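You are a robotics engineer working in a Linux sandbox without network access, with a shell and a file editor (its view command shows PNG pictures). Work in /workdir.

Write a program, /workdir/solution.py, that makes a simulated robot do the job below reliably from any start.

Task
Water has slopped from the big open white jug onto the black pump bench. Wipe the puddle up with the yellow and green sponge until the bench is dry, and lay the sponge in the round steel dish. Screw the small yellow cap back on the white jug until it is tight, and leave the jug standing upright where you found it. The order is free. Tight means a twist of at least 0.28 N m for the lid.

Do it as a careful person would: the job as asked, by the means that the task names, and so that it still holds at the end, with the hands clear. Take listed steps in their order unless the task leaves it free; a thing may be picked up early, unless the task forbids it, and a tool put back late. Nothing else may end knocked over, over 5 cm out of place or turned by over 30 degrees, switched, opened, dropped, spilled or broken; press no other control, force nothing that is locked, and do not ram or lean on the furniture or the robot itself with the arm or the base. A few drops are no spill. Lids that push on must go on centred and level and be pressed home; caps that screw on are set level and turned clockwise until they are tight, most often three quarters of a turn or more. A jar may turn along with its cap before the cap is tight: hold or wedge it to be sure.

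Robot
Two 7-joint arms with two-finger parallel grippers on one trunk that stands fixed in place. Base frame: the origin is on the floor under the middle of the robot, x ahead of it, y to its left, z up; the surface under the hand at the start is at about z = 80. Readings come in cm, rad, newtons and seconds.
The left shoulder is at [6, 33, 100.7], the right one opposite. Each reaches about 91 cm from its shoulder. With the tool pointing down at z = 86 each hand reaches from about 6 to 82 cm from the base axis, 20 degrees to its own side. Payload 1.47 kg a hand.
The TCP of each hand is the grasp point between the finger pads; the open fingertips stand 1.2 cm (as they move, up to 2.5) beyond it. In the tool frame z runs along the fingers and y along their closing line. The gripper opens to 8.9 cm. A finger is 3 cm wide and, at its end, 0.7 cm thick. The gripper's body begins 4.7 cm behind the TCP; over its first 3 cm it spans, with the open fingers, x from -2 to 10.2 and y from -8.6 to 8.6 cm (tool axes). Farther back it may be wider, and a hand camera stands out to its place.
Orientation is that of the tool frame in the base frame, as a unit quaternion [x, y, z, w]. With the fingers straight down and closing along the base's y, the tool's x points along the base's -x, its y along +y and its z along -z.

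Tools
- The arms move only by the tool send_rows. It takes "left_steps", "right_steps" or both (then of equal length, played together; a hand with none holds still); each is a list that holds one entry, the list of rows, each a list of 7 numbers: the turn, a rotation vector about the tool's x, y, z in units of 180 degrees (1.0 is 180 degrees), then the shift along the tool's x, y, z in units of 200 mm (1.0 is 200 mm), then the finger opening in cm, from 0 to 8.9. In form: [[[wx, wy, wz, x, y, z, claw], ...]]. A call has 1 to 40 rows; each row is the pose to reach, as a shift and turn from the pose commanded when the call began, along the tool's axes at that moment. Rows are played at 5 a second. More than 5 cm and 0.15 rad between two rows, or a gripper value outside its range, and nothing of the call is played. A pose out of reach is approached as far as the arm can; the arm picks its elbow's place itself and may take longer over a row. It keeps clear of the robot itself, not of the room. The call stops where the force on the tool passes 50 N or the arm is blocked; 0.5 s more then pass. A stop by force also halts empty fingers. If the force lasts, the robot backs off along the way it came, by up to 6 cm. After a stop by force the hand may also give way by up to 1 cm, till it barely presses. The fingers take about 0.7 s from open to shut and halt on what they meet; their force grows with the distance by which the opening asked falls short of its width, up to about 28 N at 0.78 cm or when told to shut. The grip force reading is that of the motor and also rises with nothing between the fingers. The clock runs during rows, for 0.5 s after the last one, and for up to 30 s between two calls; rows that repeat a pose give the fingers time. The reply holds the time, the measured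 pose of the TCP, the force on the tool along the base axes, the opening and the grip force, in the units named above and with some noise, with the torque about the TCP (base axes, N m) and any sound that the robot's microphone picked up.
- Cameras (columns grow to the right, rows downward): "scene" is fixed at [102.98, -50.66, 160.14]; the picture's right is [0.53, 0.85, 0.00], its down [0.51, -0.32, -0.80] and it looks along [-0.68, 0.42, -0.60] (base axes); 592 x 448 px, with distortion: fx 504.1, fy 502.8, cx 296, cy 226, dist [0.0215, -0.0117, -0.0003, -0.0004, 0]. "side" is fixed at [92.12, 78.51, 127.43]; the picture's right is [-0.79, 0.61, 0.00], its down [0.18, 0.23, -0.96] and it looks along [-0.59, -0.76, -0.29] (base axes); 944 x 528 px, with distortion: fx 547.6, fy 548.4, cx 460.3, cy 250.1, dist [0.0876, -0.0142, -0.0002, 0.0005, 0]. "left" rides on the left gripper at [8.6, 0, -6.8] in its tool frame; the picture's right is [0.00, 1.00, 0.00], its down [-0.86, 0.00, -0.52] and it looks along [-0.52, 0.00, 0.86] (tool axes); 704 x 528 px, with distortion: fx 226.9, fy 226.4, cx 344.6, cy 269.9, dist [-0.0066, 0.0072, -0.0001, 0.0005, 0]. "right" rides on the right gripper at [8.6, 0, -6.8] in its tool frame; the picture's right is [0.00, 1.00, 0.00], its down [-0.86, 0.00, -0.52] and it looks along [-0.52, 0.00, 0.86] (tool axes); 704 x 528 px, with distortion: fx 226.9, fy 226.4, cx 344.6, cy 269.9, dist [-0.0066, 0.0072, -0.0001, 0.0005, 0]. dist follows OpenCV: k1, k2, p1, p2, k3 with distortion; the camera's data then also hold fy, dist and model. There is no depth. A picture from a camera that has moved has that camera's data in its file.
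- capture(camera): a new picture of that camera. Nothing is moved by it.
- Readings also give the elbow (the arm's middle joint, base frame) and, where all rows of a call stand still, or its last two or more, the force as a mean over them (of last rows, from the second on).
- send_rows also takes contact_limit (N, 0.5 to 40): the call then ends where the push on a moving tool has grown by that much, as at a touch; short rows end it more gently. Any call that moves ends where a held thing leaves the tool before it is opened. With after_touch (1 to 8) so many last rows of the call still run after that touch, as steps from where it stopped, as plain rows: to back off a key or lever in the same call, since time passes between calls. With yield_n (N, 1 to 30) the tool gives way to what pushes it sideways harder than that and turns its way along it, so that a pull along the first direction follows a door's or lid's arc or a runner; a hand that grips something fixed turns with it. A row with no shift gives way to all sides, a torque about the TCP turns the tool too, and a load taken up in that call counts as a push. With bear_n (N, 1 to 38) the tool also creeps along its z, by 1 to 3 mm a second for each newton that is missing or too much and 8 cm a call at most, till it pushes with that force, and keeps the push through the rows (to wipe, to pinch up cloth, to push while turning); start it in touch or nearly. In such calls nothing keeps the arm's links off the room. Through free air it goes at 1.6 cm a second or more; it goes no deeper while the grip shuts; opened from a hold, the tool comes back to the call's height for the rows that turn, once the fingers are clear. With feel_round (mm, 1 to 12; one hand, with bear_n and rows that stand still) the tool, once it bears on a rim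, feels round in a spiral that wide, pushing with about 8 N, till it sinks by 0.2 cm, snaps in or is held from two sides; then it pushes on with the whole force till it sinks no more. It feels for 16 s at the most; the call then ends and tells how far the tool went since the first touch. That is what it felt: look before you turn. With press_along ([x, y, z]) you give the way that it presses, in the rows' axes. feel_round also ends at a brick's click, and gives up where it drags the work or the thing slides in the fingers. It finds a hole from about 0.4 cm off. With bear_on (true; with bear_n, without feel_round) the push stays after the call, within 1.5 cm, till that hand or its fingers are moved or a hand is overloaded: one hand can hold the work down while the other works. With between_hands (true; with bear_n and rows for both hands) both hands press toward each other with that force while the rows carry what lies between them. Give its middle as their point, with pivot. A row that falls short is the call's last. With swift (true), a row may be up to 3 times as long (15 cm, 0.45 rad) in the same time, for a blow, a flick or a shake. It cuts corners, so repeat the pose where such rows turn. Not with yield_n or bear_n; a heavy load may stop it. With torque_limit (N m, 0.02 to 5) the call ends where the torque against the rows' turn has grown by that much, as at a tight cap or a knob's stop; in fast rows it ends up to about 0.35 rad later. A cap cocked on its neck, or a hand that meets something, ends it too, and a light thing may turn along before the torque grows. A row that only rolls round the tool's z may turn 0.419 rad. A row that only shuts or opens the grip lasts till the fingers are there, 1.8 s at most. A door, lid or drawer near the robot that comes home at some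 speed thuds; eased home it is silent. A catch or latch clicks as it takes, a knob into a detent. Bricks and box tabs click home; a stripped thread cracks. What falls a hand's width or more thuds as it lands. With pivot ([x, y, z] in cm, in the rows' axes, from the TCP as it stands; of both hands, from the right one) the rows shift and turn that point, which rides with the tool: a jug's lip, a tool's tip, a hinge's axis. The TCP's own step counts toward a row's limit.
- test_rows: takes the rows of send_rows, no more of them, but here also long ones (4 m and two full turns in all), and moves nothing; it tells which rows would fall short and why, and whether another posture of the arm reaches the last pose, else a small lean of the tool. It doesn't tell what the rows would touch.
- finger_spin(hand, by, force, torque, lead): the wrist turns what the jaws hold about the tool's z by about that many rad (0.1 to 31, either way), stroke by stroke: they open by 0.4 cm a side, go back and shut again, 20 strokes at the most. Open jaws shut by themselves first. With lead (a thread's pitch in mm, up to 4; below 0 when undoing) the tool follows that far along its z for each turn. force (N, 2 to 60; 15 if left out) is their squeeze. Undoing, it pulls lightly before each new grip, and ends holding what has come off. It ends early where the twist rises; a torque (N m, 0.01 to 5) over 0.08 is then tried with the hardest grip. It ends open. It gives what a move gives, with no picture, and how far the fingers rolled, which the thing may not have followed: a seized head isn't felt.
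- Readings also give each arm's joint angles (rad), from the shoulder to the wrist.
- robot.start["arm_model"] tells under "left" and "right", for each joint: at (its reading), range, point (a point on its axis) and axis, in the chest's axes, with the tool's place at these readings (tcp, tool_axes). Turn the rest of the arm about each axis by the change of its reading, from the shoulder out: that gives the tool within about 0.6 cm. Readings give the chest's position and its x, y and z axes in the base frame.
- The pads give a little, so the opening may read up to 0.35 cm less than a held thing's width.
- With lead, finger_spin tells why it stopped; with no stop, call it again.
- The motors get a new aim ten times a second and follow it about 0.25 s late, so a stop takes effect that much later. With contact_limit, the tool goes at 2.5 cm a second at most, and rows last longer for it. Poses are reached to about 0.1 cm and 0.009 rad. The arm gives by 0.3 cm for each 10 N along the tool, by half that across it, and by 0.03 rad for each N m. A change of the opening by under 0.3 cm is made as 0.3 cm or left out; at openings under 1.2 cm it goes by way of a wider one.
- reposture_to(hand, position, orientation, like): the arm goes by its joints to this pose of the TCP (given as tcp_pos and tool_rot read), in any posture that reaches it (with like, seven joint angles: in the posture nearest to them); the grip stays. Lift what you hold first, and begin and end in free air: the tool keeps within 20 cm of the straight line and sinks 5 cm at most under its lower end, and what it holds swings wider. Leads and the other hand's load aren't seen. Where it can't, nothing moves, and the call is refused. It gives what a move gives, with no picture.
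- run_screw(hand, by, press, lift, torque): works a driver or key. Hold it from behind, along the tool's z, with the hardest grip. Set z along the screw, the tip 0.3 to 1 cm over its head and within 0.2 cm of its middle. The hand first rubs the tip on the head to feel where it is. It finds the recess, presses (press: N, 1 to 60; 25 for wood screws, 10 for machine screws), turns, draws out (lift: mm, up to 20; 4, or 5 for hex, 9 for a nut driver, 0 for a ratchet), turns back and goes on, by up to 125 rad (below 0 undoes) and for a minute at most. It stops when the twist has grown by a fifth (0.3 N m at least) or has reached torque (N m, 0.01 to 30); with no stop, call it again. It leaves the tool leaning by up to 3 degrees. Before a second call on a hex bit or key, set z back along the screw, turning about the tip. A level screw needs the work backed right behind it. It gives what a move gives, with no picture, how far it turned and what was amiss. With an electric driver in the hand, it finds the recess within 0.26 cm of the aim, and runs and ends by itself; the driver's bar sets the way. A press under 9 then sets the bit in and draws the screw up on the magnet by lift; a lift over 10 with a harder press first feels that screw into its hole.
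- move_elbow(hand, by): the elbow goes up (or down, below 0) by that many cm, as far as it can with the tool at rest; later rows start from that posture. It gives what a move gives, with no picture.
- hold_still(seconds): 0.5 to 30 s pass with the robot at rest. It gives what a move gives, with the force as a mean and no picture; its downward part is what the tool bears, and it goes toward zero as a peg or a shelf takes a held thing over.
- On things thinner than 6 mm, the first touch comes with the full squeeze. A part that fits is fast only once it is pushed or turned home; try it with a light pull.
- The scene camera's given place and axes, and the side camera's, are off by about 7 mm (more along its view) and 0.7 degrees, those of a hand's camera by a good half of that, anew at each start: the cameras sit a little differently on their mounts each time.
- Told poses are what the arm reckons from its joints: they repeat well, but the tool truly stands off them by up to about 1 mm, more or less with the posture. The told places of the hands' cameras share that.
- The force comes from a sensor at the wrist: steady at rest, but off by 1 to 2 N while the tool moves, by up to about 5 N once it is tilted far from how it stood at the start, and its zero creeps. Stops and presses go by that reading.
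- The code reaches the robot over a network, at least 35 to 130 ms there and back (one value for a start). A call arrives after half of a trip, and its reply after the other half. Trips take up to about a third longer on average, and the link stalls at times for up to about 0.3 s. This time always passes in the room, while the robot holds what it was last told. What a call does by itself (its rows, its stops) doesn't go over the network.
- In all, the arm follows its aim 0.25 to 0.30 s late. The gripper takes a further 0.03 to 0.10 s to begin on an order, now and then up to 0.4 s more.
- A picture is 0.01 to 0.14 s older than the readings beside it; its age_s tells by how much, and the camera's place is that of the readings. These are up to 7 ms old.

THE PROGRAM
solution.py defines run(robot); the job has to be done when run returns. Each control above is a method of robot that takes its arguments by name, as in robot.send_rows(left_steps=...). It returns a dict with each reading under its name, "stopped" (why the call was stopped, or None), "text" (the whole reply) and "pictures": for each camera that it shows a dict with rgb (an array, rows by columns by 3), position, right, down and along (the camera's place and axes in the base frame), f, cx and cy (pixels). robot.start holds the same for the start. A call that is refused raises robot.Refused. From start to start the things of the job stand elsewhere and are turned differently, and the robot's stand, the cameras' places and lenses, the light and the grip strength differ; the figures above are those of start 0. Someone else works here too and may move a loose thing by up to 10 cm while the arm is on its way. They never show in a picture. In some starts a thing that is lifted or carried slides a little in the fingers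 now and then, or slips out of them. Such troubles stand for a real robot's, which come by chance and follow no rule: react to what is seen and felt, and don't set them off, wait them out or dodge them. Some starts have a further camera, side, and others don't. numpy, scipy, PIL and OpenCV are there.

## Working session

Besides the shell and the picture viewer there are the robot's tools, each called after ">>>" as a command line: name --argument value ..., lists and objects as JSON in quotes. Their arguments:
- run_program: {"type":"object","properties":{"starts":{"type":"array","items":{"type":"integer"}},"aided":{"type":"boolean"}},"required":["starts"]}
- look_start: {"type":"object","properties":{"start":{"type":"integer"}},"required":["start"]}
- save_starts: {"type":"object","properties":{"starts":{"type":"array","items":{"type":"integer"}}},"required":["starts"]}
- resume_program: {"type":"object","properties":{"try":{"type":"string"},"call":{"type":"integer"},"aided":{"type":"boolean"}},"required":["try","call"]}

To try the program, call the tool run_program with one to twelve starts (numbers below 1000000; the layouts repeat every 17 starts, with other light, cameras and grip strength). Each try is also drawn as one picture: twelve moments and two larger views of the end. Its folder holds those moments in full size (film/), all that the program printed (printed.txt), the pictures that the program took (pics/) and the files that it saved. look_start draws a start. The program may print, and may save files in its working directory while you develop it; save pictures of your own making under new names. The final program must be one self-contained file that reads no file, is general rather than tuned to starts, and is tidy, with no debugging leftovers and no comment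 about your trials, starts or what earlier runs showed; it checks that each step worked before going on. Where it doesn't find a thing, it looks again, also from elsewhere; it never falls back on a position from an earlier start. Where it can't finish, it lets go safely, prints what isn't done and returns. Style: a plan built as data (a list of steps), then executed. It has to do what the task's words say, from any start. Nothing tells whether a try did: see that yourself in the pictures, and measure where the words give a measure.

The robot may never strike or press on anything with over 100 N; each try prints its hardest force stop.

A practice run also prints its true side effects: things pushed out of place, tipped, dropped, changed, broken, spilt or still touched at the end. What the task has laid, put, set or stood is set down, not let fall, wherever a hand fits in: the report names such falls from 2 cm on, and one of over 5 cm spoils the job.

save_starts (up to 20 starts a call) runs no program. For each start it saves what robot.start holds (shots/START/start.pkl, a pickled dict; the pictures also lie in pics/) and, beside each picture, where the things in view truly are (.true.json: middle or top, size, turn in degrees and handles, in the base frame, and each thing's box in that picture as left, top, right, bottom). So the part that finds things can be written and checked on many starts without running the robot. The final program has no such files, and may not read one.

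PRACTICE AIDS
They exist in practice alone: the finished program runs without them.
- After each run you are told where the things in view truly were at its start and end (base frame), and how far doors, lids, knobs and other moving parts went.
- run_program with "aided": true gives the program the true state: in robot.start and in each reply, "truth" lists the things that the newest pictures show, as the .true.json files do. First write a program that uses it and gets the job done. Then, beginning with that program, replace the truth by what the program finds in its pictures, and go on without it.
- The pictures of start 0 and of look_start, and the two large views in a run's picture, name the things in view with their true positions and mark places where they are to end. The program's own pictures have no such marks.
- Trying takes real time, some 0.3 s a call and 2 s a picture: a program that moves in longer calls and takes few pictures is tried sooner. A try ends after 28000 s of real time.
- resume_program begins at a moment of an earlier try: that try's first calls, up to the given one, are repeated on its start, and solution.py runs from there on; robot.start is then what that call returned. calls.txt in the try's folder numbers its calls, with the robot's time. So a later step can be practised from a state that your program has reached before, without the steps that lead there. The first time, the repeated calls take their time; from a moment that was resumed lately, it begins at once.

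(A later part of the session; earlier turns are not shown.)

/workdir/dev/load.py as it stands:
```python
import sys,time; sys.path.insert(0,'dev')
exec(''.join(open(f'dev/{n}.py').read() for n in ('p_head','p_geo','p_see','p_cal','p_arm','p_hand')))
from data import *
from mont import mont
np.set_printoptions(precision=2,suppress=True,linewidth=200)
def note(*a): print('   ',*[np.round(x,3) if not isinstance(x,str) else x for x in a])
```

```bash
cd /workdir/dev; cat p_see.py p_cal.py
```

```text
# ---------------------------------------------------------------- finding things from afar

def brightness(rgb):
    return np.log(rgb.mean(axis=-1) + 0.1)


def yellow_part(rgb):
    return np.minimum(rgb[..., 0], rgb[..., 1]) - rgb[..., 2]


def yellowness(rgb):
    return yellow_part(rgb) / (rgb.max(axis=-1) + 0.5)


def greenness(rgb):
    return (rgb[..., 1] - np.maximum(rgb[..., 0], rgb[..., 2])) / (rgb.max(axis=-1) + 0.3)


def looks_wet(rgb):
    """Water is a little lighter and bluer than the bench, and darker than the things on it."""
    green, blue = (np.log((rgb[..., k] + 0.05) / (rgb[..., 0] + 0.05)) for k in (1, 2))
    light = brightness(rgb)
    return (light > 0.35) & (light < 1.0) & (blue > 0.065) & (blue < 0.27) & (np.abs(green - 0.42 * blue) < 0.035)


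def best_vote(views, grid, rate, least):
    """The place that rate(view) -> (score, seen) favours in the views that see it, or None."""
    scores, seen = map(np.array, zip(*(rate(view) for view in views)))
    place, score = grid.peak((scores * seen).sum(axis=0) / np.maximum(seen.sum(axis=0), min(len(views), 1.5)))
    return place if score > least else None


def spot_cap(views, grid=WORK_AREA):
    def rate(view):
        rgb, seen = view.top(grid, 0.6 * CAP_HEIGHT)
        yellow, green = ndimage.binary_fill_holes((yellowness(rgb) > 0.25) & seen), greenness(rgb) > 0.15
        around = grid.ring_mean(yellow, 3.8, 4.8) + grid.ring_mean(green, 2.0, 3.6)
        return grid.blur(grid.ring_mean(yellow, 0, 1.9) - around, 0.3), seen

    return best_vote(views, grid, rate, 0.5)


def spot_sponge(views, grid=WORK_AREA):
    def rate(view):
        rgb, seen = view.top(grid, SPONGE_HEIGHT)
        green = (greenness(rgb) > 0.12) & seen
        return grid.blur(grid.ring_mean(green, 0, 3.0) - grid.ring_mean(green, 6.5, 8.0), 0.6), seen

    return best_vote(views, grid, rate, 0.5)


def spot_puddle(views, grid=WORK_AREA):
    def rate(view):
        rgb, seen = view.top(grid)
        rgb = grid.blur(rgb, 0.4)
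        wet = looks_wet(rgb) & seen
        bare = (brightness(rgb) < 0.45) & ~wet & seen
        return grid.blur(grid.ring_mean(wet, 0, 3.2) * grid.ring_mean(bare, 5.5, 7.5), 0.8), seen

    return best_vote(views, grid, rate, 0.5)


def spot_dish(views, grid=WORK_AREA, least=0.6):
    def rate(view):
        rgb, seen = view.top(grid, DISH_HEIGHT)
        light = grid.blur(np.minimum(brightness(rgb), 1.0), 0.4)
        return ring_contrast(grid, light, DISH_RADIUS, 0.95, 0.5), seen

    return best_vote(views, grid, rate, least)


def spot_jug(views, grid=WORK_AREA):
    """Where a tall white column stands on the dark bench in all views at once."""
    layers = [view.top(grid, height) for view in views for height in (1.5, 6, 11, 16, 21)]
    light = np.array([brightness(rgb) for rgb, _ in layers])
    seen = np.array([seen for _, seen in layers])
    solid = np.where(seen, light, np.inf).min(axis=0) > 0.6
    white = (np.clip(light - 0.9, 0, 0.6) / 0.6 * seen).sum(axis=0) / np.maximum(seen.sum(axis=0), 8)
    place, score = grid.peak(grid.blur(grid.ring_mean(solid * white, 0, 6.5) - 0.7 * grid.ring_mean(solid, 11, 15), 1.0))
    return place if score > 0.15 else None


def ring_contrast(grid, image, radius, gap, most):
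    """For each cell, how much higher the image is just inside a ring round it than just outside (up to 1)."""
    steps = [grid.shifted(image, (radius - gap) * way) - grid.shifted(image, (radius + gap) * way)
             for way in circle(24)]
    return np.clip(steps, -0.4 * most, most).mean(axis=0) / most


SPOTTERS = {"jug": spot_jug, "cap": spot_cap, "sponge": spot_sponge, "puddle": spot_puddle, "dish": spot_dish}


# ---------------------------------------------------------------- measuring from close by

def bench_matches(first, second, centre):
    """Rays of two views that meet the same specks of the bench's pattern."""
    grid, patch, search = Grid(centre, 22, 0.1), 18, 16
    images, usable = [], True
    for view in (first, second):
        rgb, seen = view.top(grid)
        light = brightness(rgb)
        images.append(grid.blur(light, 0.12) - grid.blur(light, 0.7))
        usable = usable & seen & (grid.blur(light, 0.6) < 0.65)
    usable = ndimage.minimum_filter(usable, 2 * patch + 7)
    edge, pairs = patch + search, []
    for i in range(edge, len(usable) - edge, patch):
        for j in range(edge, len(usable) - edge, patch):
            if not usable[i, j]:
                continue
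            fit = cv2.matchTemplate(images[1][i - edge:i + edge + 1, j - edge:j + edge + 1],
                                    images[0][i - patch:i + patch + 1, j - patch:j + patch + 1],
                                    cv2.TM_CCOEFF_NORMED)
            a, b = np.unravel_index(np.argmax(fit), fit.shape)
            if fit[a, b] > 0.6 and 0 < a < 2 * search and 0 < b < 2 * search:
                fine = [(low - high) / (2 * (low - 2 * top + high) - 1e-9)
                        for low, top, high in (fit[a - 1:a + 2, b], fit[a, b - 1:b + 2])]
                pairs.append([grid.xy[i, j], grid.xy[i, j] + (np.add([a, b], fine) - search) * grid.step])
    if not pairs:
        return np.zeros((0, 3)), np.zeros((0, 3))
    points = at_height(np.array(pairs), BENCH_Z)
    return first.rays(first.project(points[:, 0])[0]), second.rays(second.project(points[:, 1])[0])


def fit_mount(views, centre, mount):
    """The hand camera's mounting error that makes its views of the bench agree."""
    for view in views:
        view.set_mount(mount)
    matches = [(a, b, *bench_matches(a, b, centre)) for a, b in combinations(views, 2)]

    def gaps(guess):
        for view in views:
            view.set_mount(guess)
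        return np.concatenate([a.hit(rays_a, BENCH_Z) - b.hit(rays_b, BENCH_Z) for a, b, rays_a, rays_b in matches])

    fitted = mount
    for tolerance in (1.0, 0.3, 0.1, 0.05):
        weight = 1 / np.sqrt(1 + np.sum(gaps(fitted) ** 2, axis=1, keepdims=True) / tolerance ** 2)
        fitted = least_squares(lambda guess: np.append(weight * gaps(guess) / 0.15, guess / MOUNT_ERROR), fitted,
                               x_scale=MOUNT_ERROR).x
    if np.sum(np.linalg.norm(gaps(fitted), axis=1) < 0.1) >= 30:
        mount = fitted
    for view in views:
        view.set_mount(mount)
    return mount


def fit_ring(view, measure, centre, radius, heights, span):
    """Middle and radius of a round outline across which the measure falls, and the share of it that was found.

    heights(ways) gives the height over the bench at which the outline runs in each direction.
    """
    ways = circle(72)
    for reach in (span, span / 2):
        along = np.linspace(-reach, reach, 61)
        spokes = centre + (radius + along[:, None]) * ways[:, None]
        colours, seen = view.sample(at_height(spokes, BENCH_Z + np.reshape(heights(ways), (-1, 1))))
        fall = -ndimage.gaussian_filter1d(measure(colours), 2.5, axis=1, order=1, mode="nearest")
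        offsets, strength = along[fall.argmax(axis=1)], fall.max(axis=1) * seen.all(axis=1)
        weight = np.clip(strength / (np.percentile(strength, 70) + 1e-9), 0, 1)
        terms, change = at_height(ways, 1.0), np.zeros(3)
        for tolerance in reach * np.array([0.6, 0.3, 0.15, 0.1, 0.1]):
            trust = weight / np.sqrt(1 + ((offsets - terms @ change) / tolerance) ** 2)
            change = np.linalg.lstsq(terms * trust[:, None], offsets * trust, rcond=None)[0]
        centre, radius = centre + change[:2], radius + change[2]
    return centre, radius, np.mean((np.abs(offsets - terms @ change) < 0.15 * span) & (weight > 0.2))


def find_mouth(view, near):
    """Middle of the jug's open mouth, a dark disc in the white, or None."""
    grid = Grid(near, 14, 0.1)
    rgb, seen = view.top(grid, JUG_HEIGHT)
    light = grid.blur(brightness(rgb), 0.1)
    white = grid.ring_mean(light > 0.6, MOUTH_RADIUS + 0.1, MOUTH_RADIUS + 0.6)
    centre, score = grid.peak(ring_contrast(grid, -light, MOUTH_RADIUS, 0.3, 0.3) * white * seen)
    centre, radius, found = fit_ring(view, lambda colours: -brightness(colours), centre, MOUTH_RADIUS,
                                     lambda ways: JUG_HEIGHT, 0.4)
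    note("mouth", centre, score, radius, found)
    return centre if score > 0.6 and found > 0.55 and abs(radius - MOUTH_RADIUS) < 0.2 else None


def find_jug_yaw(views, centre):
    """The turn at which the jug's body stays within the white in all views."""
    yaws, ways = np.arange(0, np.pi, 0.04), circle(40)
    outline = ways / np.sum((ways / (JUG_HALF + 0.3)) ** 6, axis=1, keepdims=True) ** (1 / 6)
    points = np.array([[at_height(centre + turned(outline, yaw), BENCH_Z + height) for height in (2, 7, 12, 16)]
                       for yaw in yaws])
    dark = 0
    for view in views:
        colours, seen = view.sample(points)
        dark = dark + ((brightness(colours) < 0.55) & seen).sum(axis=(1, 2))
    return yaws[np.argmin(ndimage.gaussian_filter1d(dark.astype(float), 3, mode="wrap"))]


def find_cap(view, near):
    """Middle of the cap as it lies flat on the bench, or None."""
    rough = spot_cap([view], Grid(near, 16, 0.2))
    if rough is None:
        return None
    away = rough - view.place[:2]
    centre, radius, found = fit_ring(view, lambda colours: np.minimum(yellow_part(colours), 1.0), rough, CAP_RADIUS,
                                     lambda ways: np.where(ways @ away > 0, CAP_HEIGHT - 0.1, 0.0), 0.7)
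    note("cap", centre, radius, found)
    return centre if found > 0.6 and abs(radius - CAP_RADIUS) < 0.35 else None


def find_held_cap(view, place, axes):
    """Middle of the cap's open rim in the tool's axes, from its outline between the fingers, or None."""
    rims = np.concatenate([at_height(radius * circle(60), height) for radius, height in
                           ((CAP_RADIUS, 0.0), (CAP_RADIUS, 0.15 - CAP_HEIGHT), (CAP_RADIUS - 0.15, -CAP_HEIGHT))])

    def outline(offset):
        return view.project(place + (rims + offset) @ axes.T)[0]

    usual = np.array([0, 0, CAP_GRASP_Z - BENCH_Z])
    middle, ways, along = outline(usual).mean(axis=0), circle(96), np.arange(15, 85, 0.25)
    ways = ways[np.abs(ways[:, 1]) > 0.6]
    spokes = (middle + along[:, None] * ways[:, None]).astype(np.float32)
    fall = ndimage.gaussian_filter1d(cv2.remap(yellow_part(view.rgb), spokes, None, cv2.INTER_LINEAR), 4, order=1)
    edge, normals = middle + ways * along[fall.argmin(axis=1), None], circle(180).T
    fit = least_squares(lambda offset: (edge @ normals - (outline(offset) @ normals).max(axis=0)).max(axis=1),
                        usual, loss="soft_l1", f_scale=0.4)
    note("held", fit.x, np.median(np.abs(fit.fun)))
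    return fit.x if np.median(np.abs(fit.fun)) < 1.5 else None


def find_held_sponge(view, place, axes):
    """How far the sponge's middle lies from the TCP along the tool's x, or None."""
    along = np.arange(-9, 9, 0.1)
    strip = at_height(np.stack(np.meshgrid(along, np.linspace(-1, 1, 9), indexing="ij"), axis=-1), 1.2)
    green = greenness(view.sample(place + strip @ axes.T)[0].mean(axis=1)) > 0.12
    ends = along[ndimage.binary_opening(green, iterations=3)]
    note("held sponge", ends[[0, -1]] if len(ends) else 0)
    return ends[-1] - SPONGE_HALF[0] if len(ends) > 40 else None


def find_sponge(view, near, floor=0.0):
    """Middle and long axis of the sponge's green top, or None."""
    grid = Grid(near, 18, 0.15)
    rgb, seen = view.top(grid, floor + SPONGE_HEIGHT - 0.3)
    rgb = grid.blur(rgb, 0.15)
    green = rgb[..., 1] - (rgb[..., 0] + np.maximum(rgb[..., 0], rgb[..., 2])) / 2
    labels, count = ndimage.label(ndimage.binary_opening((greenness(rgb) > 0.12) & seen, iterations=2))
    best, least = None, 2.0
    for label in range(1, count + 1):
        patch = labels == label
        if patch.sum() * grid.step ** 2 < 30:
            continue
        cells = grid.xy[patch & (green > 0.5 * np.median(green[patch]))]
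        centre, size, degrees = cv2.minAreaRect(cells.astype(np.float32))
        misfit = np.abs(np.sort(size)[::-1] - 2 * SPONGE_HALF).sum()
        note("sponge", centre, size, degrees)
        if misfit < least:
            best, least = (np.array(centre), np.radians(degrees + 90 * (size[1] > size[0]))), misfit
    return best


def find_dish(view, near):
    """Middle of the dish's rim, or None."""
    rough = spot_dish([view], Grid(near, 16, 0.25), 0.35)
    if rough is None:
        return None
    centre, radius, found = fit_ring(view, lambda colours: np.minimum(brightness(colours), 1.0), rough, DISH_RADIUS,
                                     lambda ways: DISH_HEIGHT, 0.9)
    note("dish", rough, centre, radius, found)
    return centre if found > 0.4 and abs(radius - DISH_RADIUS) < 0.5 else None


def find_puddle(view, near):
    """The places that the puddle covers, or None."""
    grid = Grid(near, 14, 0.2)
    centre = spot_puddle([view], grid)
    if centre is None:
        return None
    rgb, seen = view.top(grid)
    labels, _ = ndimage.label(ndimage.binary_opening(looks_wet(grid.blur(rgb, 0.25)) & seen, iterations=3))
    core = labels[(np.linalg.norm(grid.xy - centre, axis=-1) < 2) & (labels > 0)]
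    return grid.xy[labels == np.bincount(core).argmax()] if len(core) else None


def find_clutter(view, near):
    """Places on the bench that are taken by something."""
    grid = Grid(near, 22, 0.3)
    rgb, seen = view.top(grid, 1.0)
    rgb = grid.blur(rgb, 0.2)
    taken = (brightness(rgb) > 0.9) | (np.ptp(rgb, axis=-1) > 0.35 * rgb.max(axis=-1) + 0.1)
    return grid.xy[ndimage.binary_opening(taken & seen, np.ones((2, 2)))]


def find_remains(view, puddle):
    """Places in and round the wiped puddle that still look wet or glint."""
    grid = Grid(puddle.mean(axis=0), 14, 0.15)
    rgb, seen = view.top(grid)
    rgb = grid.blur(rgb, 0.15)
    within = cKDTree(puddle).query(grid.xy)[0] < 1.5
    glint = (brightness(rgb) > 1.0) & (rgb[..., 2] > rgb[..., 0])
    note("remains", [(m & within).sum() * grid.step ** 2 for m in (looks_wet(rgb), glint, ~seen)])
    return grid.xy[ndimage.binary_opening((looks_wet(rgb) | glint | ~seen) & within, iterations=2)]
```

```bash
cd /workdir/dev; cat p_arm.py p_hand.py p_dbg.py
```

```text
# ---------------------------------------------------------------- the arm's shape

class Arm:
    """Kinematics of one arm, and balls that enclose its forearm, wrist and hand."""

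    # Along the forearm from the wrist, out to the arm's own side, radius
    FOREARM = np.array([[0, -2.5, 4.8], [0, 4.2, 5.0], [-5, 4.5, 5.0], [-10, 4, 4.8], [-15, 1.5, 4.8], [-21, 0, 5.0]])
    # Place in the tool's axes, radius
    HAND = np.array([[0, 0, -24, 4.5], [0, 0, -19, 4.5], [0, 0, -14.5, 4.7], [0, 3, -10.5, 4], [0, -3, -10.5, 4],
                     [0, 6, -5, 2.6], [0, -6, -5, 2.6], [0, 2.5, -6.5, 3], [0, -2.5, -6.5, 3],
                     [4.5, 0, -8.5, 3], [8.5, 0, -8, 3.3]])

    def __init__(self, model, chest, side):
        self.side, self.rest, self.ranges = side, np.array(model["at"]), np.array(model["range"])
        self.points = np.array([*model["point"], model["tcp"]]) + chest
        self.hinges = np.array(model["axis"]) / np.linalg.norm(model["axis"], axis=1, keepdims=True)
        self.tool = Rotation.from_matrix(np.transpose(model["tool_axes"])).as_matrix()

    def chain(self, joints):
        """A point on each joint's axis and the TCP, the joints' axes, and the tool's axes."""
        points, hinges, tool = self.points.copy(), self.hinges.copy(), self.tool
        for k, angle in enumerate(joints - self.rest):
            turn = cv2.Rodrigues(hinges[k] * angle)[0]
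            points[k + 1:] = points[k] + (points[k + 1:] - points[k]) @ turn.T
            hinges[k + 1:], tool = hinges[k + 1:] @ turn.T, turn @ tool
        return points, hinges, tool

    def solve(self, place, axes, swing, joints):
        """Joint angles near the given ones for this pose, with the forearm rolled to swing; None if out of reach."""
        joints, free = np.array(joints, float), [0, 1, 2, 3, 5, 6]
        joints[4] = swing
        for _ in range(40):
            points, hinges, tool = self.chain(joints)
            error = np.append((place - points[7]) / 30, cv2.Rodrigues(axes @ tool.T)[0])
            if np.linalg.norm(error) < 1e-3:
                inside = np.all((joints > self.ranges[:, 0] + 0.1) & (joints < self.ranges[:, 1] - 0.1))
                return joints if inside and joints[3] < 3.0 else None
            slopes = np.hstack([np.cross(hinges, points[7] - points[:7]) / 30, hinges])[free].T
            change = np.linalg.solve(slopes.T @ slopes + 1e-3 * np.eye(6), slopes.T @ error)
            joints[free] += change / max(1.0, np.abs(change).max() / 0.4)
        return None

    def forearm_balls(self, joints):
        points, hinges, _ = self.chain(joints)
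        return points[5] + self.FOREARM[:, :2] @ [-hinges[4], hinges[5]] * self.side, self.FOREARM[:, 2]

    def hand_balls(self, place, axes):
        return place + self.HAND[:, :3] @ axes.T, self.HAND[:, 3]


def jug_gap(centres, radii, jug, jug_yaw):
    """The least gap between the balls and the jug's body or neck."""
    def gap(level, top):
        above = centres[..., 2] - top
        return np.hypot(np.maximum(level, 0), np.maximum(above, 0)) + np.minimum(np.maximum(level, above), 0)

    body = gap(box_distance(centres[..., :2], jug, jug_yaw, JUG_HALF - 2), MOUTH_Z - 5.5) - 2
    neck = gap(np.linalg.norm(centres[..., :2] - jug, axis=-1), MOUTH_Z - 2) - 2.6
    return np.min(np.minimum(body, neck) - radii)


# ---------------------------------------------------------------- moving

class Trouble(Exception):
    """A step did not work out."""


def pointing_down(yaw):
    return Rotation.from_euler("z", yaw).as_matrix() @ np.diag([-1.0, 1.0, -1.0])


def tool_to_bench(xy, yaw):
    """Level offsets along the tool's x and y as offsets in the base frame."""
    return turned(np.asarray(xy)[..., :2] * [-1, 1], yaw)


def spread(corners, step=4.0, turn=0.14):
    """Poses (x, y, z, yaw) from the first corner through the others, close enough to be rows."""
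    poses = []
    for start, end in zip(corners, corners[1:]):
        change = np.subtract(end, start)
        count = int(np.ceil(max(np.linalg.norm(change[:3]) / step, abs(change[3]) / turn) - 0.02))
        poses += [start + change * (k + 1) / count for k in range(count)]
    return np.array(poses or [corners[-1]], float)


class Link:
    """The robot and its newest readings."""

    def __init__(self, robot):
        self.robot, self.readings = robot, dict(robot.start)

    def call(self, control, **arguments):
        try:
            reply = getattr(self.robot, control)(**arguments)
        except self.robot.Refused as refusal:
            raise Trouble(f"{control} was refused: {refusal}") from refusal
        self.readings.update(reply)
        return reply

    def picture(self, camera):
        return self.call("capture", camera=camera)["pictures"][camera]


class Hand:
    """One arm with its fingers pointing down. At yaw 0 its camera is on the robot's side."""

    WRIST_RANGE = 2.75

    def __init__(self, link, name):
        self.link, self.name = link, name
        self.side = 1 if name == "left" else -1
        self.shoulder = SHOULDER * [1, self.side]
        self.opening = OPEN
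        self.mount = np.zeros(6)

    def read(self, name):
        return np.array(self.link.readings[f"{self.name}_{name}"], float)

    @property
    def place(self):
        return self.read("tcp_pos")

    @property
    def axes(self):
        return Rotation.from_quat(self.read("tool_rot")).as_matrix()

    @property
    def yaw(self):
        """The yaw, counted on past a half turn as the wrist joint goes."""
        near = self.middle_yaw(self.place) + self.side * self.read("joint angles")[6]
        return near + wrap(np.arctan2(-self.axes[1, 0], -self.axes[0, 0]) - near)

    @property
    def pose(self):
        return np.append(self.place, self.yaw)

    def middle_yaw(self, place):
        """The yaw at which the wrist joint is in the middle of its range."""
        away = place[:2] - self.shoulder
        return np.arctan2(away[1], away[0]) + self.side * np.pi

    def home_yaw(self, place):
        """The usable yaw that brings the camera nearest to the robot."""
        return self.middle_yaw(place) - self.side * self.WRIST_RANGE

    def usable_yaws(self, place, yaws):
        middle = self.middle_yaw(place)
        yaws = middle + wrap(np.asarray(yaws, float) - middle)
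        return yaws[np.abs(yaws - middle) <= self.WRIST_RANGE]

    def ceiling(self, place):
        """The greatest height at which the fingers can still point straight down."""
        out = np.linalg.norm(np.asarray(place)[..., :2] - self.shoulder, axis=-1) - 7.6
        return 74 + np.sqrt(np.maximum(64 ** 2 - out ** 2, 0))

    def reaches(self, place):
        return self.ceiling(place) >= LOW_Z

    def play(self, poses, rest=0, **options):
        """Go through the poses and rest in the last; returns why the robot stopped early, or None."""
        poses = list(poses) + rest * [poses[-1]]
        for first in range(0, len(poses), 40):
            place, axes = self.place, self.axes
            rows = [[*Rotation.from_matrix(axes.T @ pointing_down(pose[3])).as_rotvec() / np.pi,
                     *(pose[:3] - place) @ axes / 20, self.opening] for pose in poses[first:first + 40]]
            steps = {f"{self.name}_steps": [np.array(rows, float).tolist()]}
            stopped = self.link.call("send_rows", **steps, **options)["stopped"]
            if stopped:
                return stopped
        return None

    def follow(self, poses, rest=2):
        """A move through free air."""
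        stopped = self.play(poses, rest)
        if stopped or np.linalg.norm(self.place - poses[-1][:3]) > 1.0:
            raise Trouble(f"the {self.name} hand did not reach {np.round(poses[-1][:3], 1)}: {stopped}")

    def move(self, xy, z, yaw=None, step=4.0):
        self.follow(spread([self.pose, [*xy[:2], z, self.yaw if yaw is None else yaw]], step))

    def rise(self, z, step=3.0):
        z = min(z, self.ceiling(self.place))
        if self.place[2] < z - 0.3:
            self.move(self.place, z, step=step)

    def lower(self, xy, z, force, step=0.4):
        """Down to this height; returns whether something was touched on the way."""
        return self.play(spread([self.pose, [*xy[:2], z, self.yaw]], step), rest=1, contact_limit=force) is not None

    def hold(self, rows=3, **options):
        steps = {f"{self.name}_steps": [rows * [[0.0] * 6 + [float(self.opening)]]]}
        return self.link.call("send_rows", **steps, **options)["stopped"]

    def grip(self, opening):
        self.opening = opening
        self.hold()

    def look(self):
        return View(self.link.picture(self.name), True, self.mount)

    def calibrate(self, views, centre):
        self.mount = fit_mount(views, centre, self.mount)
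        note("mount", self.name, self.mount)


import builtins, time as _time
_LOG = open("log.txt", "w")
def note(*a):
    np.set_printoptions(precision=3, suppress=True, linewidth=220)
    builtins.print(*[x if isinstance(x, str) or x is None else np.round(np.asarray(x, float), 3) for x in a], file=_LOG, flush=True)
def print(*a):
    builtins.print(*a); builtins.print(*a, file=_LOG, flush=True)
_call = Link.call
_count = [0]
_last = {}
def call(self, control, **arguments):
    reply = _call(self, control, **arguments)
    _count[0] += 1
    if control == "capture":
        T = [(t["name"][:6], t["centre"], t.get("yaw"), t.get("tilt")) for t in reply.get("truth", []) if t["name"] in ("lid", "sponge", "water jug", "steel parts dish")]
        new = [t for t in T if _last.get(t[0]) != t]
        _last.update({t[0]: t for t in T})
        h = arguments["camera"]
        builtins.print(f"  [{_count[0]}] pic {h}", self.readings.get(h + "_tcp_pos"), *new, file=_LOG, flush=True)
    else:
        extra = [l for l in reply["text"].splitlines() if "sound" in l.lower() or "hear" in l.lower()]
        if reply["stopped"] or extra:
            builtins.print(f"  [{_count[0]}] t={reply['clock']}", str(reply["stopped"])[:150], *extra, file=_LOG, flush=True)
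    return reply
Link.call = call
```

```bash
cd /workdir/dev; cat p_job.py; cat e7.py
```

```text
# ---------------------------------------------------------------- the job

class Job:
    """What is known about the bench, and the actions on it."""

    PARKS = {"left": (30, 38, 122), "right": (28, -40, 124)}
    LOOKOUTS = (((38, 14, 124), (38, -22, 124)), ((46, 42, 118), (44, -48, 120)), ((52, 16, 114), (54, -18, 114)))

    def __init__(self, robot):
        self.link = Link(robot)
        self.left, self.right = Hand(self.link, "left"), Hand(self.link, "right")
        self.overview = [View(robot.start["pictures"][name], name != "scene") for name in ("left", "right", "scene")]
        self.places = {name: spot(self.overview) for name, spot in SPOTTERS.items()}
        self.jug, self.jug_yaw = self.places["jug"], 0.0
        self.cap_offset = self.puddle = None
        self.cap_set = self.cap_tight = self.dry = self.sponge_laid = False

    # ---- getting about

    def other(self, hand):
        return self.left if hand is self.right else self.right

    def jug_clearance(self, pose):
        """The gap between the jug and a hand in this pose."""
        if self.jug is None or pose[2] > HIGH_Z - 1:
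            return np.inf
        edge = np.linspace(HAND_CORNERS[:-1], HAND_CORNERS[1:], 6).reshape(-1, 2)
        outline = pose[:2] + tool_to_bench(np.vstack([edge, edge * [1, -1]]), pose[3])
        return box_distance(outline, self.jug, self.jug_yaw, JUG_HALF - 2).min() - 2

    def travel(self, hand, xy, z, yaw, over=LOW_Z, step=4.0):
        """Up, across and down, by the lowest way that keeps clear of the jug."""
        start, goal = hand.pose, np.array([*xy[:2], min(z, hand.ceiling(xy)), yaw])
        needed = min(3.0, self.jug_clearance(start), self.jug_clearance(goal)) - 0.2
        for height in (over, HIGH_Z):
            up, above = start.copy(), goal.copy()
            for pose in (up, above):
                pose[2] = max(pose[2], min(height, hand.ceiling(pose)))
            for between in ([], [[*above[:3], up[3]]], [[*up[:3], above[3]]]):
                across = spread([up, *between, above], 0.7 * step if min(up[2], above[2]) < height else step)
                across[:, 2] = np.minimum(np.maximum(across[:, 2], height), hand.ceiling(across))
                poses = spread([start, up, *across, goal], step + 0.5)
                if min(map(self.jug_clearance, poses)) >= needed:
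                    return hand.follow(poses)
        raise Trouble(f"the {hand.name} hand has no clear way past the jug")

    def park(self, hand):
        place = np.array(self.PARKS[hand.name], float)
        if np.linalg.norm(hand.place - place) > 3:
            self.travel(hand, place, place[2], hand.home_yaw(place), over=HIGH_Z)

    def place_of(self, name):
        """Where a thing was last seen; if it is lost, it is looked for from several places."""
        for lookouts in self.LOOKOUTS:
            if self.places[name] is not None:
                break
            for hand in (self.left, self.right):
                self.park(hand)
            views = [View(self.link.picture("scene"), False)]
            for hand, place in zip((self.left, self.right), np.array(lookouts, float)):
                self.travel(hand, place, place[2], hand.home_yaw(place), over=HIGH_Z)
                views.append(hand.look())
                self.park(hand)
            self.places[name] = SPOTTERS[name](views)
        if self.places[name] is None:
            raise Trouble(f"the {name} is nowhere to be seen")
        return self.places[name]

    def found(self, name, place):
        """Note where a close look found a thing; returns how far that is from where it was expected."""
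        expected, self.places[name] = self.places[name], place
        if place is None:
            raise Trouble(f"the {name} is not to be seen where it was")
        return np.linalg.norm(place - expected)

    def best_yaw(self, hand, xy, yaws, merit=lambda yaw: 0.0):
        """The usable yaw for work at the bench that keeps the hand clearest of the jug."""
        def worth(yaw):
            room = min(self.jug_clearance(np.array([*xy, LOW_Z, yaw])), 5.0)
            return room + merit(yaw) - 0.1 * abs(yaw - hand.home_yaw(xy))

        return max(hand.usable_yaws(xy, yaws), key=worth)

    # ---- the cap

    def look_into_jug(self, turn):
        """A picture with the camera straight above the jug's mouth."""
        hand, jug = self.right, self.place_of("jug")
        for _ in range(3):
            yaw = hand.middle_yaw(jug) + turn
            self.travel(hand, jug + CAMERA_OFFSET * heading(yaw), MOUTH_VIEW_Z, yaw, over=HIGH_Z)
            view = hand.look()
            self.found("jug", find_mouth(view, jug))
            jug = self.jug = self.places["jug"]
            if np.linalg.norm(view.place[:2] - jug) < 1.5:
                return view
        raise Trouble("the jug does not stay in one place")

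    def measure_jug(self):
        self.park(self.left)
        self.jug_views = [self.look_into_jug(turn) for turn in (np.pi / 2, -np.pi / 2)]
        self.jug_yaw = find_jug_yaw(self.jug_views, self.jug)
        note("jug yaw", np.degrees(self.jug_yaw))

    def pick_cap(self):
        hand = self.right
        cap = self.place_of("cap")
        self.park(self.left)
        hand.opening = 7.0
        every_way = np.arange(36) * np.pi / 18
        for _ in range(4):
            if not hand.reaches(cap):
                raise Trouble("the cap is out of reach")
            self.travel(hand, cap, BENCH_Z + 24, self.best_yaw(hand, cap, every_way))
            high = hand.look()
            self.found("cap", find_cap(high, cap))
            cap = self.places["cap"]
            clutter = find_clutter(high, cap)
            clutter = clutter[np.linalg.norm(clutter - cap, axis=1) > CAP_RADIUS + 1.0]

            def finger_room(yaw):
                gaps = [box_distance(clutter, cap + tool_to_bench([0, side], yaw), yaw, [1.6, 0.8]) for side in (-4.2, 4.2)]
                return 3 * np.min(gaps, initial=1.5)

            yaw = self.best_yaw(hand, cap, every_way, finger_room)
            note("cap yaw", yaw, finger_room(yaw) / 3, self.jug_clearance(np.array([*cap, LOW_Z, yaw])))
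            self.travel(hand, cap, BENCH_Z + 9, yaw)
            low = hand.look()
            hand.calibrate(self.jug_views + [high, low], cap)
            moved = self.found("cap", find_cap(low, cap))
            cap = self.places["cap"]
            if moved < 1.5:
                break
        else:
            raise Trouble("the cap does not stay in one place")
        [find_mouth(view, self.jug) for view in self.jug_views]
        hand.move(cap, CAP_GRASP_Z + 3)
        if hand.lower(cap, CAP_GRASP_Z, 5):
            raise Trouble("the fingers met something on the way down to the cap")
        hand.grip(0.0)
        note("width", hand.read("gripper_width"), hand.read("gripper_force"), hand.place, hand.read("joint angles"))
        if abs(hand.read("gripper_width") - 2 * CAP_RADIUS) > 0.35:
            hand.grip(7.0)
            raise Trouble("the fingers did not close on the cap")
        self.cap_offset = find_held_cap(hand.look(), hand.place, hand.axes)
        hand.rise(LOW_Z)
        find_held_cap(hand.look(), hand.place, hand.axes)

    def holds_cap(self):
        return self.right.opening == 0 and abs(self.right.read("gripper_width") - 2 * CAP_RADIUS) < 0.35

    def set_cap(self):
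        hand = self.right
        mouths = []
        for turn in (-np.pi / 2, np.pi / 2):
            view = self.look_into_jug(turn)
            offset = find_held_cap(view, hand.place, hand.axes)
            mouths.append(self.jug)
        if offset is None:
            raise Trouble("the cap is not in the fingers")
        jug = self.jug = np.mean(mouths, axis=0)
        note("jug", jug)
        yaw = hand.home_yaw(jug)
        hand.move(jug, MOUTH_VIEW_Z, yaw)
        hand.move(jug, MOUTH_Z + 2.75 + 0.8, yaw)
        self.twist_zero = hand.read("moment")[2]
        touched = hand.lower(jug, CAP_SET_Z + 2.75 - 0.6, 4, step=0.25)
        note("set", touched, hand.place, hand.read("contact_force"), hand.read("moment"))
        hand.look()
        if not touched or hand.place[2] > CAP_SET_Z + 2.75 + 0.4:
            raise Trouble("the cap did not go on the neck")
        self.cap_set = True

    def screw_cap(self):
        hand = self.right
        start = hand.yaw
        while True:
            twist = hand.read("moment")[2] - self.twist_zero
            note("twist", start - hand.yaw, twist, hand.place, hand.read("contact_force"))
            if twist >= TIGHT_TWIST:
                break
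            angle = 0.8 if twist < 0.15 else np.clip(TIGHT_TWIST + 0.03 - twist, 0.04, 0.12)
            if hand.yaw - angle < hand.middle_yaw(hand.place) - hand.WRIST_RANGE - 0.1:
                raise Trouble("out of range")
            hand.play(spread([hand.pose, hand.pose - [0, 0, 0, angle]], turn=0.08), rest=2, bear_n=10, torque_limit=0.2)
        hand.look()
        hand.grip(7.0)
        hand.rise(MOUTH_VIEW_Z)
        hand.look()
        self.cap_tight = True

    # ---- the sponge

    def outline_puddle(self):
        hand, views = self.left, []
        puddle = self.place_of("puddle")
        self.park(self.right)
        for z, turn, aside in ((BENCH_Z + 30, 0.0, -6.0), (BENCH_Z + 18, 0.9, 2.0)):
            yaw = hand.home_yaw(puddle) + turn
            self.travel(hand, puddle + aside * heading(yaw), z, yaw)
            views.append(hand.look())
        hand.calibrate(views, puddle)
        self.puddle = find_puddle(views[-1], puddle)
        self.found("puddle", None if self.puddle is None else self.puddle.mean(axis=0))
        self.puddle_views = views

    def pick_sponge(self):
        hand = self.left
        sponge = self.place_of("sponge")
        self.park(self.right)
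        hand.opening = OPEN
        if not hand.reaches(sponge):
            raise Trouble("the sponge is out of reach")
        self.travel(hand, sponge, BENCH_Z + 22, self.best_yaw(hand, sponge, np.arange(36) * np.pi / 18))
        for _ in range(5):
            sponge, along = find_sponge(hand.look(), sponge) or (None, None)
            self.found("sponge", sponge)
            if not hand.reaches(sponge):
                raise Trouble("the sponge is out of reach")
            yaw = self.best_yaw(hand, sponge, [along, along + np.pi])
            if np.linalg.norm(hand.place - [*sponge, BENCH_Z + 10]) < 1.5 and abs(hand.yaw - yaw) < 0.2:
                break
            self.travel(hand, sponge, BENCH_Z + 10, yaw, over=BENCH_Z + 10)
        else:
            raise Trouble("the sponge does not stay in one place")
        note("sponge yaw", yaw, self.jug_clearance(np.array([*sponge, LOW_Z, yaw])))
        hand.move(sponge, SPONGE_GRASP_Z + 2.5, yaw)
        if hand.lower(sponge, SPONGE_GRASP_Z, 4):
            raise Trouble("the fingers met something on the way down to the sponge")
        hand.grip(4.6)
        note("width", hand.read("gripper_width"), hand.read("gripper_force"), hand.place, hand.read("joint angles"))
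        hand.rise(LOW_Z)

    def holds_sponge(self):
        hand = self.left
        return hand.opening < 5 and find_held_sponge(hand.look(), hand.place, hand.axes) is not None

    def wipe(self):
        hand = self.left
        wet = self.puddle
        centre = wet.mean(axis=0)
        clutter = find_clutter(self.puddle_views[0], centre)
        clutter = clutter[(np.linalg.norm(clutter - self.places["sponge"], axis=1) > 7) & (cKDTree(wet).query(clutter)[0] > 1.5)]

        def room(yaw):
            local = turned(wet - centre, -yaw)
            return np.min(box_distance(clutter, centre, yaw, np.abs(local).max(axis=0) + [1.5, 5.0]), initial=2.0)

        yaw = self.best_yaw(hand, centre, np.arange(36) * np.pi / 18, room)
        note("wipe yaw", yaw, room(yaw))
        for _ in range(3):
            local = turned(wet - centre, -yaw)
            low, high = local.min(axis=0), local.max(axis=0)
            lanes = np.sort([min(low[0] + 3.0, (low[0] + high[0]) / 2), max(high[0] - 3.0, (low[0] + high[0]) / 2)])
            ends = (low[1] + high[1]) / 2 + max((high[1] - low[1]) / 2, 2.5) * np.array([-1, 1])
            corners = centre + turned([[lanes[0], ends[0]], [lanes[0], ends[1]], [lanes[1], ends[1]], [lanes[1], ends[0]],
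                                       [lanes[0], ends[0]], [lanes[0], ends[1]], [lanes[1], ends[1]], [lanes[1], ends[0]]], yaw)
            self.travel(hand, corners[0], SPONGE_GRASP_Z + 2, yaw, step=3.0)
            touched = hand.lower(corners[0], SPONGE_GRASP_Z - 0.4, 3, step=0.3)
            note("touch", touched, hand.place)
            find_held_sponge(hand.look(), hand.place, hand.axes)
            for corner in corners[1:]:
                stopped = hand.play(spread([hand.pose, [*corner, hand.place[2], yaw]], 1.0), bear_n=5)
                note("wipe", hand.place, hand.read("contact_force"), str(stopped))
            self.travel(hand, centre + 5 * heading(yaw), BENCH_Z + 16, yaw, step=3.0)
            view = hand.look()
            find_held_sponge(view, hand.place, hand.axes)
            wet = find_remains(view, self.puddle)
            note("left wet", len(wet))
            if not len(wet):
                self.dry = True
                return

    def lay_sponge(self):
        hand = self.left
        dish = self.place_of("dish")
        for z in (BENCH_Z + 26, BENCH_Z + 13):
            self.travel(hand, dish, z, hand.home_yaw(dish), step=3.0)
            view = hand.look()
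            self.found("dish", find_dish(view, dish))
            dish = self.places["dish"]
        offset = find_held_sponge(view, hand.place, hand.axes)
        if offset is None:
            raise Trouble("the sponge is not in the fingers")
        spot = dish - tool_to_bench([offset, 0], hand.yaw)
        hand.move(spot, SPONGE_GRASP_Z + DISH_HEIGHT + 1.5)
        touched = hand.lower(spot, SPONGE_GRASP_Z + DISH_FLOOR - 0.5, 2.5, step=0.4)
        note("dish touch", touched, hand.place)
        hand.grip(7.5)
        hand.rise(BENCH_Z + 20)
        sponge, _ = find_sponge(hand.look(), dish, DISH_FLOOR) or (None, None)
        self.found("sponge", sponge)
        self.sponge_laid = np.linalg.norm(sponge - dish) < 2.0


def run(robot):
    job = Job(robot)
    note("places", *job.places.values())
    for steps in ((job.measure_jug, job.pick_cap, job.set_cap, job.screw_cap),
                  (job.outline_puddle, job.pick_sponge, job.wipe, job.lay_sponge)):
        try:
            for step in steps:
                note("==", step.__name__, job.link.readings["clock"])
                step()
        except Trouble as trouble:
            print("TROUBLE", trouble)
            job.link.picture("right"); job.link.picture("left")
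            for hand in (job.left, job.right):
                hand.rise(HIGH_Z)
            job.link.picture("scene")
    job.park(job.left); job.park(job.right)
    print("END", job.cap_tight, job.dry, job.sponge_laid, job.link.readings["clock"])

def run(robot):
    link=Link(robot); R=Hand(link,'right'); R.opening=0.0
    if 'right_tcp_pos' not in link.readings: link.call('hold_still',seconds=0.5)
    note(R.place,R.read('contact_force'))
    r=link.call('send_rows',right_steps=[[[0,0,0,0,0,0,0]]*3],bear_n=8,feel_round=5)
    note(r['text'])
    link.picture('right')
    r=link.call('hold_still',seconds=0.5); note(R.place,R.read('contact_force'),R.read('moment'))
    R.grip(6.5); note(R.place,R.read('contact_force'),R.read('moment')); link.picture('right'); link.picture('side')
    R.grip(0); note(R.place,R.read('contact_force'),R.read('moment'),R.read('gripper_width')); link.picture('right')
    y0=R.yaw
    for a in (1.2,1.2,1.2,0.4,0.2,0.1,0.1,0.1,0.1,0.05,0.05,0.05):
        n=int(np.ceil(a/0.14))
        rows=[[0,0,a*min(i,n)/n/np.pi,0,0,0,0] for i in range(1,n+4)]
        link.call('send_rows',right_steps=[rows],bear_n=12)
        note(y0-R.yaw,R.place,R.read('contact_force'),R.read('moment'))
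        if a<0.2:
            link.call('send_rows',right_steps=[[[0,0,0,0,0,0,0]]*3],bear_n=12); note('   ',y0-R.yaw,R.read('contact_force'),R.read('moment'))
            link.picture('right')
    R.grip(7); R.rise(116); link.picture('right')
```

```bash
cd /workdir; cat build.sh; ls; ls runs; cat dev/data.py dev/mont.py; cat dev/t16.py; cat dev/t15.py
```

```text
#!/bin/sh
cd /workdir/dev
if [ "$1" = final ]; then
  cat p_head.py p_geo.py p_see.py p_cal.py p_arm.py p_hand.py p_job.py | grep -v '^ *note(' > ../solution.py
else
  cat p_head.py p_geo.py p_see.py p_cal.py p_arm.py p_hand.py p_job.py p_dbg.py > ../solution.py
fi
python -m py_compile ../solution.py && wc -l ../solution.py
__pycache__
build.sh
dev
pics
runs
shots
solution.py
start0
summ.py
002_start0
003_start0
004_start0
005_start0
006_start0
009_start1
009_start10
009_start11
009_start14
009_start2
009_start3
009_start4
009_start5
009_start6
009_start7
009_start8
009_start9
010_start0
010_start1
010_start4
011_start2
011_start3
011_start4
011_start5
011_start6
011_start7
012_start4
013_start3
import json,pickle,glob,numpy as np,cv2
CAP={0:(47,-14),1:(57,-14),2:(52,-24),3:(62,-29),4:(62,-19),5:(52,-19),6:(47,-24),7:(57,-19),8:(67,-14),9:(57,-19),10:(52,-19),11:(52,-24),12:(52,-14),13:(52,-19),14:(57,-19),15:(52,-19),16:(52,-24)}
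def start(s):
    d=pickle.load(open(f'shots/{s}/start.pkl','rb')); th={}
    for c in d['pictures']:
        for t in json.load(open(f'shots/{s}/pics/000_{c}.true.json'))['things']: th[t['name']]=t
    return d,th
def spyaw(t):
    c=np.array(t['corners'])[:,:2]; e=max([c[1]-c[0],c[2]-c[1]],key=np.linalg.norm); return np.arctan2(e[1],e[0])
def pic(f):
    p=json.load(open(f[:-4]+'.json')); p['rgb']=cv2.imread(f)[:,:,::-1].copy(); return p
def pics(run,cam):
    return [pic(f) for f in sorted(glob.glob(f'{run}/pics/*_{cam}.png'))]
import sys,cv2,numpy as np,pickle
def load(f):
    if f.endswith('.pkl'): return pickle.load(open(f,'rb'))['pic']['rgb'][:,:,::-1].copy()
    return cv2.imread(f)
def mont(ims,name,cols,sz=None):
    if sz is None: sz=ims[0].shape[1::-1]
    ims=[cv2.resize(i,sz,interpolation=cv2.INTER_AREA if sz[0]<i.shape[1] else cv2.INTER_CUBIC) for i in ims]
    while len(ims)%cols: ims.append(ims[0]*0)
    cv2.imwrite(name,np.vstack([np.hstack(ims[i:i+cols]) for i in range(0,len(ims),cols)]))
if __name__=='__main__':
    out,cols,sc=sys.argv[1],int(sys.argv[2]),float(sys.argv[3])
    ims=[load(f) for f in sys.argv[4:]]
    mont(ims,out,cols,(int(ims[0].shape[1]*sc),int(ims[0].shape[0]*sc)))
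exec(open('dev/load.py').read())
d,th=start(4); A=Arm(d['arm_model']['left'],np.array(d['chest position']),1)
print(d['arm_model']['left'])
xy=[53.3,-14.2]; sh=np.array(xy)-SHOULDER; yaw=np.arctan2(sh[1],sh[0])+np.pi
for sw in (-.4,0,.4):
    q=A.solve(np.array([*xy,83.2]),pointing_down(yaw),sw,[.4,.3,0,2,0,.8,0]); print(q,A.chain(q)[0][5],A.forearm_balls(q)[0][:3].round(1).tolist())
d,th=start(4); A=Arm(d['arm_model']['right'],np.array(d['chest position']),-1)
q=np.array([ 0.501,0.513,-0.302,1.749,0.194,0.873,-1.288]); c,r=A.forearm_balls(q)
for a,b in zip(c,r): print(a,b,jug_gap(a[None],b,np.array([51.7,-30]),np.radians(-10)))
exec(open('dev/load.py').read())
C=[]
for s in range(57):
    d,th=start(s); J=th['water jug']; c=np.array(J['centre'][:2]); y=np.radians(J['yaw'])
    for cam in ('side','scene'):
        v=View(d['pictures'][cam],False); w=np.append(c,100)-v.place; dist=np.linalg.norm(w); w/=dist
        if v.project(np.array([[*c,109],[*c,80]]))[1].all(): C.append((abs(w[:2]@heading(y))+abs(w[2])*.7,abs(w[:2]@heading(y+np.pi/2))+abs(w[2])*.7,s,cam))
ims=[]
for key in (0,1):
  for *_,s,cam in sorted(C,key=lambda t:t[key])[:3]:
    d,th=start(s); J=th['water jug']; c=np.array(J['centre'][:2]); y=np.radians(J['yaw'])+key*np.pi/2
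    p=d['pictures'][cam]; v=View(p,False)
    a=np.arange(-12,12,.08); z=np.arange(112,78,-.08)
    P=at_height(c+a[None,:,None]*heading(y)+0*z[:,None,None],z[:,None]+0*a)
    im=cv2.remap(p['rgb'],v.project(P)[0].astype(np.float32),None,cv2.INTER_CUBIC)[:,:,::-1].copy()
    for zz in (95,100,105): cv2.line(im,(0,int((112-zz)/.08)),(300,int((112-zz)/.08)),(0,0,255),1)
    for aa in (-10,-5,0,5,10): cv2.line(im,(int((aa+12)/.08),0),(int((aa+12)/.08),430),(255,0,0),1)
    ims.append(im)
mont(ims,'pics/a.png',6)
```

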